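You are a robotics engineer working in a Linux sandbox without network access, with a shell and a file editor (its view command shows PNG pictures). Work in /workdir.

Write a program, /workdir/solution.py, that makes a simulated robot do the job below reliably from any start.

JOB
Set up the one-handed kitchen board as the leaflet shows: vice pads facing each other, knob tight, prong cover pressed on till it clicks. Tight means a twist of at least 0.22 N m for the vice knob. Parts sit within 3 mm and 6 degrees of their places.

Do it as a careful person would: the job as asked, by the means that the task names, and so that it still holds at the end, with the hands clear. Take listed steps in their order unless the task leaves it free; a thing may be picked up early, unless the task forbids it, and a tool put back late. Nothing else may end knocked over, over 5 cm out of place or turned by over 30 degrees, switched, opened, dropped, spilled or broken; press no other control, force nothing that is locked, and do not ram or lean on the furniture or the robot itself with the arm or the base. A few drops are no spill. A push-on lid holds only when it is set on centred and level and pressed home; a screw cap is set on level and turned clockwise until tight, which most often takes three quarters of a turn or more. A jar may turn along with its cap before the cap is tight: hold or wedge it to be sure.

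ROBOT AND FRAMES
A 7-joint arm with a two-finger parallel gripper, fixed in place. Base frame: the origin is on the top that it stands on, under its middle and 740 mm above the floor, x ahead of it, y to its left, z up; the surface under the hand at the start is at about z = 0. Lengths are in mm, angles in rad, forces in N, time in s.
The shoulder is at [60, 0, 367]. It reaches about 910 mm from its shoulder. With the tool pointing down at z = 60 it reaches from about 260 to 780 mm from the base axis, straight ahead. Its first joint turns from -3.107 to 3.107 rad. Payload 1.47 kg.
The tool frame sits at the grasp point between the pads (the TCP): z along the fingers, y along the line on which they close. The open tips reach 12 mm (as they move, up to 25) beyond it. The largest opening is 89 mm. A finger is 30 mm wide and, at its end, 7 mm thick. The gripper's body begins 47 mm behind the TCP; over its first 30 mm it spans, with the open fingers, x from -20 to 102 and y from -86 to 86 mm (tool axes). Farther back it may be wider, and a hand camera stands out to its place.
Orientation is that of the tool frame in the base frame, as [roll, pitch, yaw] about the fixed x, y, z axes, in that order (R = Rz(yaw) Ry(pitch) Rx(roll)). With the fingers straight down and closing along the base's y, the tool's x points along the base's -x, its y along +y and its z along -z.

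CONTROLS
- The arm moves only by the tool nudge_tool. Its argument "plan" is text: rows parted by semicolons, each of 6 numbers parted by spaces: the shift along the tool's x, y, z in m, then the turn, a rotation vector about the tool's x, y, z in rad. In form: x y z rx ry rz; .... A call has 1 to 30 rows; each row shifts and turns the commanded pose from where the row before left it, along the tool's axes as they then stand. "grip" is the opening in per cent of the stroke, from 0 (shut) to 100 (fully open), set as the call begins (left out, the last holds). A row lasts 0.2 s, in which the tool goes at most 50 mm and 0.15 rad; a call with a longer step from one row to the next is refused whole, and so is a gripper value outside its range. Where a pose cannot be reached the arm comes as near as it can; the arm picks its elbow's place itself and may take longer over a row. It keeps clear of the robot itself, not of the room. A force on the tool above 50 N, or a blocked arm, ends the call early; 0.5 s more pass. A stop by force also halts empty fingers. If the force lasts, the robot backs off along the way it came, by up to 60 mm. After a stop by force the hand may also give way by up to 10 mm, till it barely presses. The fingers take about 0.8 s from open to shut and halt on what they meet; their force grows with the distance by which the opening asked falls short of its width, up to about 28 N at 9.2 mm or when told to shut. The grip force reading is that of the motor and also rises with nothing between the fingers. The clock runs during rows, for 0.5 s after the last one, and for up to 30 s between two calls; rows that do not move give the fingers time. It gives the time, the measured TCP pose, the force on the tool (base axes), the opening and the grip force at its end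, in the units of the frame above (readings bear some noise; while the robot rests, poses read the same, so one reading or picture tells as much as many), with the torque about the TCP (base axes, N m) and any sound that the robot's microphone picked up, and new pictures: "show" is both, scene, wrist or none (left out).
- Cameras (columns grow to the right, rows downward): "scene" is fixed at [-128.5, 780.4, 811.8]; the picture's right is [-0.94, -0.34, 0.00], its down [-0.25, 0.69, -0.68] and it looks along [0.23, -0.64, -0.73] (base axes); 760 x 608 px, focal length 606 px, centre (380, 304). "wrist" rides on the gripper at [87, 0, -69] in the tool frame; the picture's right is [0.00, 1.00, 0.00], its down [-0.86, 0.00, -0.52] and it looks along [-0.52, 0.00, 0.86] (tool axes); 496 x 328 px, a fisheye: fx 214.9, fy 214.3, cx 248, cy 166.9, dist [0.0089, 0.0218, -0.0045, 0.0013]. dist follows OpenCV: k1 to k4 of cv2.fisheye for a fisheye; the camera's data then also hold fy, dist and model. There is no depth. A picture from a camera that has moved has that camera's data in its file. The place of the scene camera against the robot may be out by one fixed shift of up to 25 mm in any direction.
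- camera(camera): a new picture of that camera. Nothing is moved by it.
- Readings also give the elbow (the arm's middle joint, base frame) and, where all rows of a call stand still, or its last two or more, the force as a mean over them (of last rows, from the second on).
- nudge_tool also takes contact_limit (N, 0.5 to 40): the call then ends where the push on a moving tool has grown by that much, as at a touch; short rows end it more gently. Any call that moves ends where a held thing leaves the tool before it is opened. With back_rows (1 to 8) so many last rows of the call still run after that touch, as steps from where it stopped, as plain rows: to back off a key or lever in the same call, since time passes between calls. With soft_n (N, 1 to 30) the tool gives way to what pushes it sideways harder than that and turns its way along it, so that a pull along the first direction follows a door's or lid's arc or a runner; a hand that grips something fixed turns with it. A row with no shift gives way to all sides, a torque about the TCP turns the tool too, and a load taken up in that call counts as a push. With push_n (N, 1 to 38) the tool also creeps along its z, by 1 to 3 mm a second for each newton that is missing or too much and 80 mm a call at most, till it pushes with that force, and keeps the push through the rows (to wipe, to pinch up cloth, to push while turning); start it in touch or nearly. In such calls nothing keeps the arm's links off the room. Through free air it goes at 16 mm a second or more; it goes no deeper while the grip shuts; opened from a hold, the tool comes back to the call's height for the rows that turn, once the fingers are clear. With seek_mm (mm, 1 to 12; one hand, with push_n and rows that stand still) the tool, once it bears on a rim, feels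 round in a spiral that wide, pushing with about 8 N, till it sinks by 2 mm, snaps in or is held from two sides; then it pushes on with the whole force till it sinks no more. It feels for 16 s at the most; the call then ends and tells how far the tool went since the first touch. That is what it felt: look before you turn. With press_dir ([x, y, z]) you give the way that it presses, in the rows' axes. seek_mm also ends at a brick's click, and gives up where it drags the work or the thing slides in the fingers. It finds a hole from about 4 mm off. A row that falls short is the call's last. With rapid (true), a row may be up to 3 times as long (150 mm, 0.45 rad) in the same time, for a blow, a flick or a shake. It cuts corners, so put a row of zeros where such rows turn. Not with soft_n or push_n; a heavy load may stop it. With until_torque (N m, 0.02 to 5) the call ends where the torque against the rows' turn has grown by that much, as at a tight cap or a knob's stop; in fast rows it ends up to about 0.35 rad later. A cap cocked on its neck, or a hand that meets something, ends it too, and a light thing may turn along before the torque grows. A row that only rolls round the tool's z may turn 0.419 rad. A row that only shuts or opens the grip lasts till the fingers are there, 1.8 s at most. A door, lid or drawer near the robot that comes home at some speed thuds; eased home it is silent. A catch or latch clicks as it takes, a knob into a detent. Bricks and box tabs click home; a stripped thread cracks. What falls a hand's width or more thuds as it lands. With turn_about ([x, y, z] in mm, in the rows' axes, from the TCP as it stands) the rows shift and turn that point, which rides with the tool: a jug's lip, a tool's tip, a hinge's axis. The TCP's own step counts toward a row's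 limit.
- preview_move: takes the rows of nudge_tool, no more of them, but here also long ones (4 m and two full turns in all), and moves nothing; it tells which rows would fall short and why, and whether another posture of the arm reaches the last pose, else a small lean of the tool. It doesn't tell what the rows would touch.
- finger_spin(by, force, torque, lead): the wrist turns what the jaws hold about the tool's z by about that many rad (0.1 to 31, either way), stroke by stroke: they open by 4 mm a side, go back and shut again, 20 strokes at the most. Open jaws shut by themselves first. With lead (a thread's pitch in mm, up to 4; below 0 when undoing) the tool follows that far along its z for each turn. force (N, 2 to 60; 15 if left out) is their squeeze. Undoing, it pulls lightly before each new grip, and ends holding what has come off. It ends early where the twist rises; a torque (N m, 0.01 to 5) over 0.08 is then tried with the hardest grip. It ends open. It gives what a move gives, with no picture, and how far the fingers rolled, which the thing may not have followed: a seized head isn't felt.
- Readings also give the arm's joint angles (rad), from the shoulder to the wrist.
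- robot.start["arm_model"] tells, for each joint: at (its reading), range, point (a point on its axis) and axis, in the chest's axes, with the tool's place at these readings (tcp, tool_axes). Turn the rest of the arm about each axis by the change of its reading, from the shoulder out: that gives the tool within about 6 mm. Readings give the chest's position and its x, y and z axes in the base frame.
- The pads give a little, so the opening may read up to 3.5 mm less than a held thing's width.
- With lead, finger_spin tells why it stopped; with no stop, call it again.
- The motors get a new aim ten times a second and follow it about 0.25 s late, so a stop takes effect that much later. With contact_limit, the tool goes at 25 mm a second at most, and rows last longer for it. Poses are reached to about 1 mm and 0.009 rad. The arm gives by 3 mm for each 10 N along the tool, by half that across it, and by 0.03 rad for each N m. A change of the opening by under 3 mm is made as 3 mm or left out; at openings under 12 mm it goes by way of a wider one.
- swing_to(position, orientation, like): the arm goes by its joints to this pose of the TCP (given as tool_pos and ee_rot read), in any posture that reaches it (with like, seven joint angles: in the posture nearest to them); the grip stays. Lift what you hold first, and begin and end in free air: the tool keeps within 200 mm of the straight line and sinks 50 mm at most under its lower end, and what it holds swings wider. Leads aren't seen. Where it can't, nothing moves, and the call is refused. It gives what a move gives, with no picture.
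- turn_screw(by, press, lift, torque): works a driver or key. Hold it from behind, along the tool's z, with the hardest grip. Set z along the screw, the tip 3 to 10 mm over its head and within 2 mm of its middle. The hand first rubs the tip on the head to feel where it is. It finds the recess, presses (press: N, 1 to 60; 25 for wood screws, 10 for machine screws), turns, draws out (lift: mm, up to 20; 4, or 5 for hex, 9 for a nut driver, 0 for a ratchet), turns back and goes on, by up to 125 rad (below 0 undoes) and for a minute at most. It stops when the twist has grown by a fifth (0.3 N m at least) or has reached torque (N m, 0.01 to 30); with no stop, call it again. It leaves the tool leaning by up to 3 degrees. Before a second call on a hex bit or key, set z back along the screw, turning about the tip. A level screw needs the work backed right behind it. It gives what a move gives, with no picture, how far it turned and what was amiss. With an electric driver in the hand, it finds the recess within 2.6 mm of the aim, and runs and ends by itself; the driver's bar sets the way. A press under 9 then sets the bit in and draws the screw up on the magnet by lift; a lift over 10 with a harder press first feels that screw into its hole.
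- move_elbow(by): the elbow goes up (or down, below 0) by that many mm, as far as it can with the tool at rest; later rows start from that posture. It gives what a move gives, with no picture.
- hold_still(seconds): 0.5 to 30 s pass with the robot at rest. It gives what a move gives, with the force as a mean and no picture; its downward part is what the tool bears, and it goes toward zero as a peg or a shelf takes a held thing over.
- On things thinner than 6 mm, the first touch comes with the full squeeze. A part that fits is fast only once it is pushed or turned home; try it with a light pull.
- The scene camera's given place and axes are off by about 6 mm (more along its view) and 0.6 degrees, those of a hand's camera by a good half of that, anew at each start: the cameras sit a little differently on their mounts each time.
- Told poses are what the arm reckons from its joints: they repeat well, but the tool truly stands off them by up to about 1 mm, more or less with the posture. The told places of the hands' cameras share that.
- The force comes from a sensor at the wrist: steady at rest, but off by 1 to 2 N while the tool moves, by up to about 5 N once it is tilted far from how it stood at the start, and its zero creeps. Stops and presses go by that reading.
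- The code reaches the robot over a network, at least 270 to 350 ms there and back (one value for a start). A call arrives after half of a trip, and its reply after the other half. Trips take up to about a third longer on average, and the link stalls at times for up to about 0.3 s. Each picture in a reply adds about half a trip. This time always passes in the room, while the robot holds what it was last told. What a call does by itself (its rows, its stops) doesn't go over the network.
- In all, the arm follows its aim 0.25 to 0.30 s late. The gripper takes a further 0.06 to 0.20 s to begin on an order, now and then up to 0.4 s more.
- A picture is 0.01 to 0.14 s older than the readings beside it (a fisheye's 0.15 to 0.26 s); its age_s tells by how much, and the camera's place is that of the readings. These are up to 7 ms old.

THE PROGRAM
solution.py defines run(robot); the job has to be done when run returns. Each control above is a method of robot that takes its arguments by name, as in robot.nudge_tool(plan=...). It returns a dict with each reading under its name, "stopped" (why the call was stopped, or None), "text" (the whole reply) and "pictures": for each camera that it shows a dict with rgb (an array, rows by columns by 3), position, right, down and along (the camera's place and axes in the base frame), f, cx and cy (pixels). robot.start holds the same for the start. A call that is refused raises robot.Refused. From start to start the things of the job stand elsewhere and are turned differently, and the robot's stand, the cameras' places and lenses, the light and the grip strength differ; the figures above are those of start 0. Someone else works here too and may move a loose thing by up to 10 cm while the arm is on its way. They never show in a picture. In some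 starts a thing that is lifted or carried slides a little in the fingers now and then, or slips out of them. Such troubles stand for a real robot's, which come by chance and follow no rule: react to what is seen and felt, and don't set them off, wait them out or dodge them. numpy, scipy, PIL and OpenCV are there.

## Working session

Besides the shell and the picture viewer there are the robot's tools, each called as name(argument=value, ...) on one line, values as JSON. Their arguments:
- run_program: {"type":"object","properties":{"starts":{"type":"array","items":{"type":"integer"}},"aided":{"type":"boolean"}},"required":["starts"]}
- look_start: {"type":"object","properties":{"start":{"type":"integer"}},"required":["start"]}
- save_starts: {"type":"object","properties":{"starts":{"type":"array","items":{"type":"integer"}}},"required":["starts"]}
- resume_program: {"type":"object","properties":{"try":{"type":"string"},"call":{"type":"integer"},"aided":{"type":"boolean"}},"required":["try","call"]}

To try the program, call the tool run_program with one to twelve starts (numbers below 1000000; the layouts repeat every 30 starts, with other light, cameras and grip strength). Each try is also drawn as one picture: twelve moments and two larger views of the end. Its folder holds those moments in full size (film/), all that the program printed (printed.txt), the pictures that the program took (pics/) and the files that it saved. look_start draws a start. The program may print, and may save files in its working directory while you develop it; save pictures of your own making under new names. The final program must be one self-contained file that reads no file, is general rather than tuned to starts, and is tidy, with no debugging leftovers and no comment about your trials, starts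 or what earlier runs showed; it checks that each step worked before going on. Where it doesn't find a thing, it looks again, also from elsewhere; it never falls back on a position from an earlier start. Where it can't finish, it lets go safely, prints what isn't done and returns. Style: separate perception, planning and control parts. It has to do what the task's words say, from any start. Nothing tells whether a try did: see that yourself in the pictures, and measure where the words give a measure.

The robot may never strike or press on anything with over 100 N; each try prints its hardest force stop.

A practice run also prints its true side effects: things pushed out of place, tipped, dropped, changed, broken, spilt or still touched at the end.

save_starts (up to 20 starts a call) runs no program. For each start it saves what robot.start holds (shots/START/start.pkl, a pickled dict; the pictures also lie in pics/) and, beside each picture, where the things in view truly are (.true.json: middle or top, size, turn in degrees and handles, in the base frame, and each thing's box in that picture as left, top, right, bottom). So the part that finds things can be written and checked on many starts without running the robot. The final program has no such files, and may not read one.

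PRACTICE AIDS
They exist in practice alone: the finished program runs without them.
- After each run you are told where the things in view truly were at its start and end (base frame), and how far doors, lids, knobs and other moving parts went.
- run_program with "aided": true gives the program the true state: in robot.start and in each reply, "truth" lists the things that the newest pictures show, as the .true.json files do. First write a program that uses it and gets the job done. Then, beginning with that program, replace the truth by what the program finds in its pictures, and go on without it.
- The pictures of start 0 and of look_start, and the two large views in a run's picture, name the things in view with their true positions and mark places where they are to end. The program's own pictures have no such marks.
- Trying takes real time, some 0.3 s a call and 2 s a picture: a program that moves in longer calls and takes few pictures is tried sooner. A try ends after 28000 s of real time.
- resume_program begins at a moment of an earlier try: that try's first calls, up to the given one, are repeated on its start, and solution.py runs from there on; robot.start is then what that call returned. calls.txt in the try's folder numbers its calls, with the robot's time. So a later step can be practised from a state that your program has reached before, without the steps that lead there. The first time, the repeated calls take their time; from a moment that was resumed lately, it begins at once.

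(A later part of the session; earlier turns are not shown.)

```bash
            miss = offset(target, self.pose)
            if np.linalg.norm(miss[:2]) < tolerance and abs(miss[2]) < 2 * tolerance and np.abs(miss[3:]).max() < 0.005:
                return
            if not self.line(target, 5):
                return

    def preview(self, target):
        change = offset(target, self.pose) @ np.kron(np.eye(2), self.pose[:3, :3])
        return self.robot.preview_move(plan=self.text([change * (1e-3, 1e-3, 1e-3, 1, 1, 1)]))['text']

    def reaches(self, target):
        """Whether a straight move gets to a pose."""
        return 'fall short' not in self.preview(target)

    def could_reach(self, target):
        """Whether any posture holds the tool at a pose."""
        text = self.preview(target)
        return 'fall short' not in text or 'another posture' in text

    def ease(self, unloaded):
        """Rise until the hand no longer presses down."""
        for _ in range(3):
            load = self.force[2] - unloaded[2]
            if load > 2.5:
                self.line(shifted(self.pose, (load - 1) / self.STIFFNESS * UP))

'''+s[j:]
s=s.replace("    STILL = np.zeros(6)\n","    STILL = np.zeros(6)\n    STIFFNESS = 3.5\n")
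s=s.replace('''            if not splits:
                raise Setback('the arm refused a swing') from None
            self.swing((self.joints + q) / 2, splits - 1)
            self.swing(q, splits - 1)
''','''            log('refused', self.joints, q)  #D
            if splits:
                self.swing((self.joints + q) / 2, splits - 1)
                self.swing(q, splits - 1)
            elif self.reaches(pose):
                self.line(pose)
''')
s=s.replace("raise Setback('a swing ended early')","raise Setback('the arm did not get where it was sent')")
s=s.replace("            if self.cut_short:\n                return False","            if self.cut_short:\n                log('   cut:', self.reply['text'][:150].replace('\\n', ' '), self.pose[:3, 3], self.force)  #D\n                return False")
open(p,'w').write(s)
E
cat > src/i_worker.py <<'E'
# =============================================================================
# Control: looking, travelling and handling
# =============================================================================

class Worker:
    """Looks at things, takes them up and lets them go, and keeps the known world up to date."""

    def __init__(self, robot):
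        self.arm, self.world = Arm(robot), World()
        self.planner = Planner(self.world)
        self.held, self.width, self.in_hand = None, 0.0, np.eye(4)

    # ---- travelling

    @property
    def cloud(self):
        hand = hand_cloud(round(self.arm.opening))
        return hand if self.held is None else np.concatenate([hand, carry(self.in_hand, self.held.kind.cloud)])

    @property
    def obstacles(self):
        return [UNKNOWN_ROOM] if self.world.board is None else self.world.solids()

    def rise(self):
        hover = hover_pose(self.arm.pose, self.cloud, self.obstacles)
        if hover[2, 3] > self.arm.pose[2, 3] + 4 and carry(self.arm.pose, self.cloud)[:, 2].min() < HOVER + 40:
            self.arm.line(hover, 8)
            self.feel_load()

    def travel(self, q):
        self.rise()
        for margin in (22, 12):
            path = plan_path(self.arm.joints, q, self.cloud, self.obstacles + [LAYER], margin)
            if path is not None:
                break
        else:
            path = route_over(self.arm.joints, q, self.cloud, self.obstacles + [LAYER])
        if path is None:
            raise Setback('there is no clear path')
        for corner in path:
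            for posture in between(self.arm.joints, corner, Arm.SWING_STEP):
                self.arm.swing(posture)
                self.feel_load()

    def fly_over(self, tool, posture):
        """Travel to above a tool pose, in a posture from which the arm can go straight down to it."""
        hover = hover_pose(tool, self.cloud, self.obstacles)
        q, cost = best_postures(hover[None], self.obstacles, posture)
        if np.isfinite(cost[0]):
            self.travel(q[0])
            if self.arm.reaches(tool):
                return
            log('   preview:', self.arm.preview(tool), self.arm.joints, posture)  #D
        self.planner.vetoes.append(tool)
        raise Setback('the arm cannot go down there')

    def descend(self, tool):
        """Go down to a pose through what should be free air."""
        self.arm.settle(shifted(tool, (self.arm.pose[2, 3] - tool[2, 3]) * UP), 1.5)
        if not self.arm.line(tool, 3.0, contact_limit=8) and self.arm.pose[2, 3] > tool[2, 3] + 2:
            raise Setback('something is in the way')
        self.arm.settle(tool)

    # ---- looking

    def view(self):
        picture = self.arm.picture()
        view = View(picture, self.arm.pose, self.arm.opening, self.world.calibration)
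        if self.held is not None:
            view.load = placed(self.held.kind.solids, view.tool @ self.in_hand)
        return view

    def views_from(self, postures):
        views = []
        for q in postures:
            try:
                self.travel(q)
            except Setback:
                log('   view skipped')  #D
                continue
            views.append(self.view())
        return views

    def look_at(self, place, count, distance=190, without=(), views=()):
        """The given views and some more of a place, from other sides."""
        taken = [unit(place - view.eye) for view in views]
        return list(views) + self.views_from(viewpoints(place, distance, count, self.arm.joints, self.cloud, self.obstacles,
                                                        self.world.occluders(without), taken))

    def follow_board(self, views):
        """Make sure of the board's place; where it is no longer there, search for it from higher up."""
        if self.world.track_board(views, views[-1].load):
            return
        views = self.look_at(self.world.board[:3, 3], 3, 330)
        if not views or not (self.world.track_board(views) or self.world.find_board(views)):
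            raise Setback('the board is not in sight')
        self.world.find_leaflet(views)
        raise Setback('the board has moved')

    # ---- taking up and letting go

    def feel_load(self):
        """Notice when the fingers have shut on nothing."""
        if self.held is not None and self.arm.opening < self.width - 5.5:
            log('LOST', self.held.kind.name, self.arm.opening, self.arm.pose[:3, 3])  #D
            self.held = None
            self.world.last_lost = self.arm.pose[:3, 3] * (1, 1, 0)
            raise Setback('the part slipped out')

    def see_load(self, view):
        """Refit the held part's pose in the hand; True where it has slid."""
        self.feel_load()
        pose, quality = self.world.fit_held(self.held.kind, self.in_hand, view)
        change = offset(pose @ frame(self.held.kind.centre), self.in_hand @ frame(self.held.kind.centre))
        log('   in hand q%.2f' % quality, change)  #D
        if quality < 0.4:
            raise Setback('the part sits badly in the fingers')
        self.in_hand = pose
        return np.linalg.norm(change[:3]) > 2 or np.linalg.norm(change[3:]) > 0.05

    def pick(self, thing, plan, views):
        kind = thing.kind
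        self.arm.grip(plan.width + PLAY)
        self.fly_over(thing.pose @ inverse(thing.pose) @ plan.poses[0] @ plan.hold, plan.postures[0])
        hold, view = inverse(thing.pose) @ plan.poses[0] @ plan.hold, self.view()
        fresh = self.world.judge(kind, thing.pose, FLAT * (0.05, 0.05, 1, 1, 1, 0.05), None, [view], [thing])
        log('   pre-grasp q%.2f a%.2f' % (fresh.quality, fresh.agreement), offset(fresh.pose, thing.pose))  #D
        if fresh.belief < 0.6 * thing.belief or np.linalg.norm(fresh.middle - thing.middle) > 2.5:
            raise Setback('the part is no longer where it was')
        thing.pose = self.world.judge(kind, thing.pose, FLAT, None, views + [view], [thing]).pose
        self.descend(thing.pose @ hold)
        before = self.arm.pose
        self.arm.grip(0)
        log('   gripped', self.arm.opening, self.arm.reply['gripper_force'], offset(self.arm.pose, thing.pose @ hold), self.arm.force)  #D
        if not plan.width - 5 < self.arm.opening < plan.width + 2:
            raise Setback('the fingers did not close on the part')
        self.world.things.remove(thing)
        self.held, self.width, self.in_hand = thing, plan.width, squared(inverse(before) @ thing.pose, hold)
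        self.see_load(self.view())
        self.rise()

    def let_go(self):
        thing, self.held = self.held, None
        thing.pose = self.arm.pose @ self.in_hand
        self.world.things.append(thing)
        self.arm.grip(self.width + PLAY)
        self.rise()
        return thing

    def touch_down(self, tool, force, beyond=0.0):
        """Sink slowly towards a pose until the hand presses with a force; gives how far above the pose it ends."""
        unloaded = self.arm.force
        self.arm.line(shifted(tool, -(beyond + force / Arm.STIFFNESS) * UP), 0.9, contact_limit=force)
        above = self.arm.pose[2, 3] - tool[2, 3]
        log('   touch', offset(self.arm.pose, tool), self.arm.force - unloaded, self.arm.said('snap', 'click'))  #D
        self.clicked = self.arm.said('snap', 'click')
        self.arm.ease(unloaded)
        return above

    @property
    def grip(self):
        return Grip(self.width, inverse(self.in_hand)[None], np.zeros(1))

    def lay_down(self, plan=None):
        """Set the held part on the free table, as planned or else as it is held."""
        for _ in range(3):
            plan = plan or self.planner.putting_away(self.held, self.grip)
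            if plan is None:
                break
            self.fly_over(plan.poses[-1] @ inverse(self.in_hand), plan.postures[-1])
            if self.see_load(self.view()):
                plan = None
                continue
            tool = plan.poses[-1] @ inverse(self.in_hand)
            self.descend(shifted(tool, 5 * UP))
            self.touch_down(tool, 3.5, beyond=3)
            self.let_go()
            return
        raise Setback('the part cannot be laid down as it is held')

    def free_hand(self):
        """After a setback: get clear, and set down whatever the hand holds."""
        for plan_it in (True, True, False):
            try:
                if self.held is None and self.arm.pose[2, 3] < HOVER and self.arm.opening < self.width + 3:
                    self.arm.grip(self.arm.opening + PLAY)
                self.rise()
                if self.held is not None and plan_it:
                    self.lay_down()
                elif self.held is not None:
                    self.drop_gently()
                return
            except Setback as setback:
                log('   free_hand:', setback)  #D
                continue

    def drop_gently(self):
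        """Lower a part whose pose in the hand is unsure onto a free spot until it touches, and open."""
        spots = self.planner.free_spots(self.held)
        tools = frame(spots[:, None] + (0, 0, 40), about(UP, spread(PI, PI / 4)) @ POINTING_DOWN).reshape(-1, 4, 4)
        q, cost = best_postures(tools, self.obstacles)
        cost -= 0.1 * clearance(self.obstacles + STAND, carry(tools, hand_cloud(FULL_OPENING))).min(-1, initial=60)
        if len(tools):
            self.fly_over(tools[cost.argmin()], q[cost.argmin()])
        self.arm.line(shifted(self.arm.pose, (tip_depth(self.width) + 3 - self.arm.pose[2, 3]) * UP), 1.5, contact_limit=4)
        self.let_go()


E
cat > src/j_job.py <<'E'
# =============================================================================
# Control: the job
# =============================================================================

class Job(Worker):
    """Surveys the table and works through the leaflet's steps."""

    ATTEMPTS = 9

    def __init__(self, robot):
        super().__init__(robot)
        self.done = {}

    # ---- finding things

    def survey(self):
        """Look all round, find the board, correct the camera on it, and find everything else."""
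        arm, world = self.arm, self.world
        arm.line(shifted(arm.pose, max(0, 380 - arm.pose[2, 3]) * UP), 40)
        views = []
        for radius, height in ((480, 520), (380, 560), (560, 500)):
            views += self.views_from(survey_postures(radius, height, arm.pose[1, 3] > 0))
            if views and world.find_board(views):
                break
        else:
            raise Setback('the board was not found')
        world.balance_colours(views)
        world.find_leaflet(views)
        close = self.views_from(calibration_postures(world.board, self.cloud, self.obstacles))
        board, quality = calibrate(world.board, close + nearest_views(views, world.board[:3, 3], 4), [])
        log('calibrated', len(close), quality, board[:3, 3], offset(world.calibration.mount, np.eye(4)))  #D
        world.set_board(board)
        world.detect(views + close)
        if world.missing():
            self.search(world.missing())

    def search(self, kinds):
        """Look over the table bit by bit, from where a part was last lost outwards, until the kinds are found."""
        world = self.world
        places = list(carry(world.board, np.array([(x, y, -10.0) for x in (-440, -220, 0, 220, 440) for y in (-170, 140)])))
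        places = [place for place in places if clearance(STAND, place + 70 * UP) > 0]
        origin = self.arm.pose[:3, 3] if world.last_lost is None else world.last_lost
        places = [origin * (1, 1, 0)] + sorted(places, key=lambda place: np.linalg.norm(place - origin))
        world.last_lost = None
        self.arm.grip(FULL_OPENING)
        for place in places:
            if not set(kinds) & set(world.missing()):
                return
            log('search', place.round(), [k.name for k in world.missing()])  #D
            views = self.look_at(place, 2, 300)
            if views:
                world.review(views)

    def locate(self, kind):
        """A loose part of a kind, freshly measured from close by, and the views of it."""
        world = self.world
        for _ in range(5):
            if not world.loose(kind):
                self.search([kind])
            if not world.loose(kind):
                break
            thing = max(world.loose(kind), key=self.planner.elbow_room)
            place = thing.middle
            self.arm.grip(FULL_OPENING)
            views = self.look_at(place, 3, without=[thing])
            if not views:
                raise Setback('the %s cannot be seen from close by' % kind.name)
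            known = list(world.things)
            world.review(views, thing)
            for found in world.loose(kind):
                if found not in known and np.linalg.norm(found.middle - place) < 30:
                    return found, views
            if not world.loose(kind):
                world.last_lost = place
        raise Setback('the %s was not found' % kind.name)

    # ---- single actions

    def make_room(self):
        """Slide the board out, with the shut fingers in its pocket, where the robot's stand overhangs its holes."""
        world, arm, origin = self.world, self.arm, self.world.board
        for _ in range(3):
            self.follow_board(self.look_at(world.board[:3, 3], 1, 260))
            shift = min(self.planner.shove(STEPS), 44 - np.linalg.norm(world.board[:3, 3] - origin[:3, 3]) * 0.9)
            if shift < 5:
                return
            arm.grip(0)
            tools = world.board @ frame((*POCKET, tip_depth(0) - 8), about(UP, [0, PI]) @ POINTING_DOWN)
            way = world.board[:3, 1] * (shift + POCKET_PLAY)
            q, cost = best_postures(tools, self.obstacles)
            self.fly_over(tools[cost.argmin()], q[cost.argmin()])
            self.descend(tools[cost.argmin()])
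            start = arm.pose
            arm.line(shifted(start, way), 2.0, contact_limit=16)
            log('   shoved', arm.pose[:3, 3] - start[:3, 3], arm.force)  #D
            gone = np.linalg.norm(arm.pose[:3, 3] - start[:3, 3]) - POCKET_PLAY
            arm.line(shifted(arm.pose, -POCKET_PLAY * unit(way)))
            world.set_board(shoved(world.board, gone))
            self.rise()

    def plan(self, thing, step):
        for _ in range(8):
            plan, direct = self.planner.transfer(thing, step)
            if plan is None:
                break
            barred = [pose @ plan.hold for pose in plan.poses if not self.arm.could_reach(pose @ plan.hold)]
            log('plan', direct, show(plan), 'BARRED' if barred else '')  #D
            if not barred:
                return plan, direct
            self.planner.vetoes += barred
        raise Setback('no way was found to take the %s' % thing.kind.name)

    def line_up(self, step, plan):
        """Bring the held part over its seat; gives its goal in the board's frame."""
        world = self.world
        for _ in range(4):
            if plan is None:
                break
            goal = inverse(plan.stations[-1].board) @ plan.poses[-1]
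            tool = plan.poses[-1] @ inverse(self.in_hand)
            self.fly_over(tool, plan.postures[-1])
            view = self.view()
            slid = self.see_load(view)
            self.follow_board([view])
            if not slid and np.linalg.norm((world.board @ goal - plan.poses[-1])[:3, 3]) < 4:
                return goal
            plan = choose_hold([self.grip], [self.planner.seat(step, None)])
        raise Setback('the part cannot be fitted as it is held')

    def insert(self, step, plan):
        """Set the held part into its seat and push it home; a knob is only set onto its stud."""
        world, arm = self.world, self.arm
        goal = self.line_up(step, plan)
        lift = goal[2, 3] - step.seat[2, 3]
        for attempt in range(4):
            self.descend(shifted(world.board @ goal @ inverse(self.in_hand), (step.entry - lift + 5) * UP))
            view = self.view()
            if self.see_load(view):
                self.rise()
                return self.insert(step, choose_hold([self.grip], [self.planner.seat(step, None)]))
            self.follow_board([view])
            tool = world.board @ goal @ inverse(self.in_hand)
            arm.settle(shifted(tool, (step.entry - lift + 3) * UP), 0.2)
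            log('   lined up', offset(arm.pose, tool))  #D
            allowed = step.entry - 1.2 if step.kind is KNOB else 2.5
            above = self.touch_down(tool, step.push, -step.push / Arm.STIFFNESS if lift > 1 else 2)
            if above > allowed and attempt:
                unloaded = arm.force
                arm.run([Arm.STILL] * 4, push_n=min(step.push, 12), seek_mm=3, press_dir=(-arm.pose[2, :3]).tolist())
                above = arm.pose[2, 3] - tool[2, 3]
                log('   seek', above, arm.reply['text'][:200])  #D
                arm.ease(unloaded)
            if above < allowed:
                return None
            arm.line(shifted(arm.pose, (step.entry + 6 - above) * UP), 3)
            self.feel_load()
        raise Setback('the part does not go in')

    def screw_down(self, step):
        """Turn the held knob clockwise, stroke by stroke, until it is tight."""
        arm, world = self.arm, self.world
        obstacles = world.solids(slab=False)
        floor = (world.board @ step.seat @ inverse(self.in_hand))[2, 3]
        back, forward = roll_range(arm.joints, working_cloud(self.width)[0], obstacles)
        origin, roll, turned, depth = arm.pose, 0.0, 0.0, 0.0
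        log('   rolls', back, forward, arm.joints)  #D
        while turned < 60 and forward - back > 0.5:
            unloaded = arm.moment[2]
            if forward - roll > 0.3:
                n = int(np.ceil((forward - roll) / 0.1))
                angle = (forward - roll) / n
                start = arm.joints[6]
                arm.run([np.array([0, 0, THREAD_PITCH * angle / (2 * PI) / 1000, 0, 0, angle])] * n, until_torque=TIGHT + 0.1)
                twist = arm.moment[2] - unloaded
                turned += arm.joints[6] - start
                log('   stroke', round(turned, 1), round(twist, 3), arm.force, arm.pose[:3, 3] - origin[:3, 3], round(arm.pose[2, 3] - floor, 1))  #D
                if arm.cut_short or abs(twist) > TIGHT + 0.06:
                    return turned
            arm.grip(self.width + PLAY)
            depth = min(THREAD_PITCH * turned / (2 * PI), origin[2, 3] - floor)
            roll, target = back, origin @ frame((0, 0, depth), about(UP, back))
            arm.roll_to(target, back - forward if turned else back)
            arm.settle(target, 0.3)
            arm.grip(0)
        raise Setback('the knob does not get tight')

    def press_home(self, thing, step):
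        """Press on a part's top with the shut fingers."""
        plan = choose_hold(presses(thing.kind), [self.planner.where_it_lies(thing)])
        if plan is None:
            raise Setback('the top of the %s is out of reach' % thing.kind.name)
        tool = plan.poses[0] @ plan.hold
        self.arm.grip(0)
        self.fly_over(tool, plan.postures[0])
        self.descend(tool)
        self.touch_down(tool, step.push + 8, 6 + thing.pose[2, 3] - (self.world.board @ step.seat)[2, 3])
        self.rise()

    def inspect(self, thing, step, views):
        """Whether the views show a part in its seat; the known world takes over what they show."""
        self.follow_board(views)
        seen, miss = self.world.misfit(thing, step, views)
        log('inspect', thing.kind.name, 'q%.2f a%.2f' % (seen.quality, seen.agreement), miss)  #D
        there = seen.belief > 0.9 and np.linalg.norm(miss[:2]) < 2.4
        home = there and miss[2] < 1.5 and np.linalg.norm(miss[3:]) < 0.07
        thing.pose, thing.seat = seen.pose, inverse(self.world.board) @ seen.pose if home else None
        return there, home

    # ---- the steps

    def attempt(self, step):
        """One go at a step; gives the part if it ends in its seat."""
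        thing, views = self.locate(step.kind)
        plan, direct = self.plan(thing, step)
        self.pick(thing, plan, views)
        if not direct:
            self.lay_down(plan)
            return None
        self.insert(step, plan)
        fast = step.kind is not COVER or self.clicked
        if step.kind is KNOB:
            self.screw_down(step)
        self.let_go()
        for last in (False, True):
            there, home = self.inspect(thing, step, self.look_at(thing.middle, 1, without=[thing], views=[self.view()]))
            if home and (fast or last):
                return thing
            if last or not there or step.kind in (KNOB, SLIDING_JAW, HOLDER):
                return None
            self.press_home(thing, step)

    def perform(self, index):
        step = STEPS[index]
        log('==== step', step.kind.name)  #D
        for _ in range(self.ATTEMPTS):
            try:
                thing = self.attempt(step)
            except Setback as setback:
                log('SETBACK', setback)  #D
                self.trouble = str(setback)
                self.free_hand()
                continue
            if thing is not None:
                self.done[index] = thing
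                return

    def work(self):
        self.survey()
        self.make_room()
        for index, step in enumerate(STEPS):
            if index not in self.done and (step.needs is None or any(t.kind is step.needs for t in self.done.values())):
                self.perform(index)

    def finish(self):
        self.free_hand()
        self.arm.line(shifted(self.arm.pose, max(0, 220 - self.arm.pose[2, 3]) * UP))
        undone = [step.kind.name for index, step in enumerate(STEPS) if index not in self.done]
        print('Not done: %s.' % ', '.join(undone) if undone else 'The board is set up.')


def run(robot):
    job = Job(robot)
    watch(job)  #D
    try:
        job.work()
    except (Setback, robot.Refused) as trouble:
        print('Stopped: %s.' % trouble)
    job.finish()
E
python - <<'E'
p='/workdir/src/f_motion.py'; s=open(p).read()
i=s.index("def aim_camera("); j=s.index("def viewpoints(")
s=s[:i]+'''def route_over(start, goal, cloud, obstacles):
    """A path by way of a posture high above the table, or None."""
    for share, height in itertools.product((0.5, 0.1, 0.9), (330, 420)):
        middle = start + share * (goal - start)
        bearing = np.arctan2(*(tool_pose(middle)[:2, 3] - SHOULDER[:2])[::-1])
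        tools = frame(about(UP, bearing) @ (380, 0, height) + SHOULDER * EX, about(UP, spread(PI, PI / 4)) @ POINTING_DOWN)
        q, cost = best_postures(tools, obstacles, middle, 0.1)
        first = plan_path(start, q[cost.argmin()], cloud, obstacles, 12) if np.isfinite(cost.min()) else None
        second = plan_path(q[cost.argmin()], goal, cloud, obstacles, 12) if first else None
        if second:
            return first + second
    return None


def survey_postures(radius, height, from_left):
    """Postures on an arc round the robot, the camera looking down and inwards by turns."""
    bearings = np.radians(np.linspace(95, -125, 11))[::1 if from_left else -1]
    axes = about(UP, bearings) @ about(EY, -np.resize([0.55, 0.1], len(bearings))) @ POINTING_DOWN
    eyes = about(UP, bearings) @ (radius, 0, height) + SHOULDER * EX
    q, cost = best_postures(frame(eyes - axes @ CAMERA_IN_TOOL, axes), [UNKNOWN_ROOM])
    return q[np.isfinite(cost)]


def calibration_postures(board, cloud, obstacles):
    """Postures over the board at two heights, with the camera all round the tool's axis."""
    outward = board[:2, 3] - SHOULDER[:2]
    place = SHOULDER[:2] + unit(outward) * max(np.linalg.norm(outward), 250)
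    rolls = np.arctan2(*outward[::-1]) + np.array([-2.4, -0.8, 0.8, 2.4, 2.4, 0.8, -0.8, -2.4])
    tools = frame([(*place, z) for z in np.repeat([200, 150], 4)], about(UP, rolls) @ POINTING_DOWN)
    q, cost = best_postures(tools, obstacles)
    return q[np.isfinite(cost) & (clearance(obstacles + STAND, carry(tools, cloud)).min(-1) > 20)]


'''+s[j:]
s=s.replace("HOVER = 84.0\n","HOVER = 84.0\nUNKNOWN_ROOM = box((-2000, 2000), (-2000, 2000), (-200, 275))\n")
open(p,'w').write(s)

p='/workdir/src/g_grasps.py'; s=open(p).read()
s=s.replace('''            pivot = frame(SHOVE_PIVOT * EX)
            moved = board @ pivot @ frame(axes=about(UP, shift / (POCKET[0] - SHOVE_PIVOT))) @ inverse(pivot)
''','''            moved = shoved(board, shift)
''')
s=s.replace("# Pushed at its pocket, the board turns about a point this far out along its x.\nSHOVE_PIVOT = 300.0\n","POCKET_PLAY = 6.5\n")
s=s.replace('''class Station:''','''def squared(pose, hold):
    """A part's pose in the hand once the pads have centred it and turned it square."""
    pinch = frame(carry(pose @ hold, np.array([(0, 0, 12.0)]))[0])
    return shifted(pinch, -pinch[1, 3] * EY) @ frame(axes=swing_onto(pose[:3, :3] @ hold[:3, 1], EY)) @ inverse(pinch) @ pose


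def shoved(board, shift):
    """Where the board goes when its pocket is pushed along its y: it turns about a point beyond its far end."""
    pivot = frame(300 * EX)
    return board @ pivot @ frame(axes=about(UP, shift / (POCKET[0] - pivot[0, 3]))) @ inverse(pivot)


class Station:''')
s=s.replace('''        return Station(step.kind, poses, (lifts > 0) * 0.5 + 0.08 * lifts, obstacles, BOARD_TOP, self.vetoes, step.lean)
''','''        station = Station(step.kind, poses, (lifts > 0) * 0.5 + 0.08 * lifts, obstacles, BOARD_TOP, self.vetoes, step.lean)
        station.board = self.world.board
        return station
''')
s=s.replace('''    def where_it_lies(self''','''    def elbow_room(self, thing):
        return clearance(self.world.solids([thing]) + STAND, thing.middle * (1, 1, 0) + 45 * UP, 100)

    def where_it_lies(self''')
open(p,'w').write(s)

p='/workdir/src/d_vision.py'; s=open(p).read()
s=s.replace("        self.angles = np.linspace(0, 1.5, 300)\n","        self.angles, self.load = np.linspace(0, 1.5, 300), []\n")
open(p,'w').write(s)

p='/workdir/src/e_world.py'; s=open(p).read()
s=s.replace("self.board = self.leaflet = None","self.board = self.leaflet = self.last_lost = None")
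s=s.replace('''    def misfit(self''','''    def fit_held(self, kind, in_hand, view):
        """The pose of a part in the hand as a view shows it, and the share of its outline that fits."""
        axes, start = view.tool[:3, :3], view.tool @ in_hand
        pose, quality = fit_part(kind, start, HELD, SLIPPED, [view], [], axes)
        if quality < 0.6:
            slides = np.random.default_rng(4).normal(size=(400, 3)) * (5, 8, 0.35)
            pinch = frame(12 * UP)
            moves = pinch @ frame(slides[:, [0, 1, 1]] * (1, 0, 1), about(EY, slides[:, 2])) @ inverse(pinch)
            poses = view.tool @ moves @ in_hand
            scores = Matcher(kind, [view], kind.middle(start), [], 300).scores(poses)
            for guess in poses[np.argsort(-scores)[:4]]:
                other, other_quality = fit_part(kind, guess, SLIPPED, None, [view], [], axes)
                if other_quality > quality + 0.1:
                    pose, quality = other, other_quality
        return inverse(view.tool) @ pose, quality

    def misfit(self''')
open(p,'w').write(s)

p='/workdir/src/h_arm.py'; s=open(p).read()
s=s.replace('''    def preview(self''','''    def roll(self, angle, step=0.4, lead=0.0, **options):
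        """Turn about the tool's z, advancing by lead for each turn."""
        n = int(np.ceil(abs(angle) / step))
        return self.run([np.array([0, 0, lead / (2000 * PI), 0, 0, 1]) * angle / n for _ in range(n)], **options)

    def preview(self''')
s=s[:s.index("    def follow(")]+s[s.index("    def picture("):]
open(p,'w').write(s)

p='/workdir/src/j_job.py'; s=open(p).read()
i=s.index("        origin, roll, turned, depth"); j=s.index("    def press_home(")
s=s[:i]+'''        origin, roll, turned = arm.pose, 0.0, 0.0
        log('   rolls', back, forward, arm.joints)  #D
        while turned < 60 and forward - back > 0.5:
            unloaded, start = arm.moment[2], arm.joints[6]
            free = arm.roll(forward - roll, 0.1, THREAD_PITCH, until_torque=TIGHT + 0.1)
            twist = arm.moment[2] - unloaded
            turned += arm.joints[6] - start
            log('   stroke', round(turned, 1), round(twist, 3), arm.force, arm.pose[:3, 3] - origin[:3, 3], round(arm.pose[2, 3] - floor, 1))  #D
            if not free or abs(twist) > TIGHT + 0.06:
                return turned
            arm.grip(self.width + PLAY)
            arm.roll(back - forward)
            depth = min(THREAD_PITCH * turned / (2 * PI), origin[2, 3] - floor)
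            roll = back
            arm.settle(origin @ frame((0, 0, depth), about(UP, back)), 0.3)
            arm.grip(0)
        raise Setback('the knob does not get tight')

'''+s[j:]
open(p,'w').write(s)
E
cat > dev_log.py <<'E'


# ---- development aids
import time as _time, pickle as _pickle
np.set_printoptions(suppress=True, precision=3, linewidth=250)
_JOB = [None]
_SHOTS = []
def log(*a, level=0):
    t = _JOB[0].arm.reply['t'] if _JOB[0] else 0
    n = _JOB[0].calls[0] if _JOB[0] else 0
    print('%4d %5.0f %3d' % (n, t, len(_SHOTS)), *a, file=open('log%d.txt' % level, 'a'))
def show(pl):
    if pl is None: return 'NONE'
    return 'c%.1f w%.0f ' % (pl.cost, pl.width) + ' '.join('%s tilt%.0f' % ((P @ pl.hold)[:3, 3].round().astype(int), np.degrees(np.arccos(np.clip(-(P @ pl.hold)[2, 2], -1, 1)))) for P in pl.poses)
def watch(job):
    _JOB[0] = job; job.calls = [0]
    take = job.arm.take
    def counted(reply):
        take(reply); job.calls[0] += 1
        if 'heard' in reply['text']: log('   HEARD', reply['text'][reply['text'].index('heard'):][:80].replace('\n', ' '))
    job.arm.take = counted
    view = job.view
    def saved():
        v = view(); r = job.arm.reply; w = job.world; pic = dict(v.data); pic['rgb'] = cv2.imencode('.png', pic['rgb'])[1]
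        state = dict(pic=pic, tool=job.arm.pose, opening=job.arm.opening, joints=job.arm.joints, cal=vars(w.calibration).copy(), board=w.board, leaflet=w.leaflet, truth=r.get('truth'),
                     things=[(list(KIT).index(t.kind), t.pose, t.seat) for t in w.things], held=None if job.held is None else (list(KIT).index(job.held.kind), job.in_hand, job.width))
        _pickle.dump(state, open('views.pkl', 'ab')); _SHOTS.append(0)
        return v
    job.view = saved
    fin = job.finish
    def finish():
        fin(); log('END cpu %.0f' % _time.process_time(), job.world.board[:3, 3] if job.world.board is not None else '')
    job.finish = finish
E
cat > build.sh <<'E'
#!/bin/bash
cd /workdir
if [ "$1" = final ]; then cat src/*.py | grep -v '#D$' > solution.py; else cat src/*.py dev_log.py > solution.py; fi
python -c "import ast;ast.parse(open('solution.py').read())"
E
chmod +x build.sh; ./build.sh; python -m pyflakes solution.py 2>/dev/null | head
```

```text
(no output)
```

run_program(starts=[7], aided=true)

```text
start 7: the program ran to its end; ended at 4292 s after 2577 calls; force stops 1, the hardest at 50 N; side effects: none; picture: runs/020_start7/film.png
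truly, at the start (base frame, mm): long bread guard middle [136.0, 461.0, 17.0], turned -71.0 degrees; short bread guard middle [50.0, 293.0, 17.0], turned 45.0 degrees; prong holder middle [184.0, 575.0, 23.0], turned 80.0 degrees; fixed vice jaw middle [431.0, 369.0, 10.0], turned -33.0 degrees; sliding vice jaw middle [437.0, -272.0, 17.0], turned -65.0 degrees; jar peg middle [237.0, -395.0, 27.0], turned -103.0 degrees; jar peg middle [324.0, -396.0, 27.0], turned 4.0 degrees; jar peg middle [141.0, -239.0, 27.0], turned -24.0 degrees; prong cover middle [367.0, 459.0, 19.0], turned -82.0 degrees; vice knob middle [302.0, -212.0, 14.0], turned -34.0 degrees; leaflet middle [532.0, 37.0, 133.0], turned -92.0 degrees; parts block middle [265.0, 340.0, 10.0], turned -90.0 degrees; one-handed kitchen board middle [290.0, 40.0, 26.0], turned -90.0 degrees
truly, at the end (base frame, mm): long bread guard middle [66.0, 455.0, 60.0], turned 22.0 degrees; short bread guard middle [247.0, 196.0, 32.0], turned 179.0 degrees; prong holder middle [73.0, -430.0, 23.0], turned 93.0 degrees; fixed vice jaw middle [347.0, -109.0, 39.0], turned 179.0 degrees; sliding vice jaw middle [348.0, -3.0, 45.0], turned -91.0 degrees; jar peg middle [203.0, -81.0, 39.0], turned -77.0 degrees; jar peg middle [237.0, -150.0, 11.0], turned 65.0 degrees; jar peg middle [240.0, -75.0, 41.0], turned -18.0 degrees; vice knob middle [349.0, 19.0, 53.0], turned -140.0 degrees; one-handed kitchen board middle [289.0, 40.0, 26.0], turned -91.0 degrees; parts block middle [215.0, -245.0, 10.0], turned -90.0 degrees; leaflet middle [532.0, 37.0, 133.0], turned -92.0 degrees; parts block middle [265.0, 340.0, 10.0], turned -90.0 degrees
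Not done: long bread guard, prong holder, prong cover, jar peg, jar peg.
```

```bash
cd /workdir; ls; wc -l src/*.py; cat build.sh; cat dev_log.py
```

```text
ba0.py
base0.py
base1.py
build.sh
cal0.npy
data.py
dev_collect.py
dev_log.py
dev_x.py
dv.py
kin0.py
pics
runs
shots
solution.py
src
start0
t1.py
t2.py
t3.py
t4.py
t5.py
t6.py
t7.py
tab.py
util.py
v
   229 src/a_geometry.py
   100 src/b_robot.py
   139 src/c_models.py
   309 src/d_vision.py
   316 src/e_world.py
   171 src/f_motion.py
   255 src/g_grasps.py
   114 src/h_arm.py
   208 src/i_worker.py
   264 src/j_job.py
  2105 total
#!/bin/bash
cd /workdir
if [ "$1" = final ]; then cat src/*.py | grep -v '#D$' > solution.py; else cat src/*.py dev_log.py > solution.py; fi
python -c "import ast;ast.parse(open('solution.py').read())"


# ---- development aids
import time as _time, pickle as _pickle
np.set_printoptions(suppress=True, precision=3, linewidth=250)
_JOB = [None]
_SHOTS = []
def log(*a, level=0):
    t = _JOB[0].arm.reply['t'] if _JOB[0] else 0
    n = _JOB[0].calls[0] if _JOB[0] else 0
    print('%4d %5.0f %3d' % (n, t, len(_SHOTS)), *a, file=open('log%d.txt' % level, 'a'))
def show(pl):
    if pl is None: return 'NONE'
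    return 'c%.1f w%.0f ' % (pl.cost, pl.width) + ' '.join('%s tilt%.0f' % ((P @ pl.hold)[:3, 3].round().astype(int), np.degrees(np.arccos(np.clip(-(P @ pl.hold)[2, 2], -1, 1)))) for P in pl.poses)
def watch(job):
    _JOB[0] = job; job.calls = [0]
    take = job.arm.take
    def counted(reply):
        take(reply); job.calls[0] += 1
        if 'heard' in reply['text']: log('   HEARD', reply['text'][reply['text'].index('heard'):][:80].replace('\n', ' '))
    job.arm.take = counted
    view = job.view
    def saved():
        v = view(); r = job.arm.reply; w = job.world; pic = dict(v.data); pic['rgb'] = cv2.imencode('.png', pic['rgb'])[1]
        state = dict(pic=pic, tool=job.arm.pose, opening=job.arm.opening, joints=job.arm.joints, cal=vars(w.calibration).copy(), board=w.board, leaflet=w.leaflet, truth=r.get('truth'),
                     things=[(list(KIT).index(t.kind), t.pose, t.seat) for t in w.things], held=None if job.held is None else (list(KIT).index(job.held.kind), job.in_hand, job.width))
        _pickle.dump(state, open('views.pkl', 'ab')); _SHOTS.append(0)
        return v
    job.view = saved
    fin = job.finish
    def finish():
        fin(); log('END cpu %.0f' % _time.process_time(), job.world.board[:3, 3] if job.world.board is not None else '')
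    job.finish = finish
```

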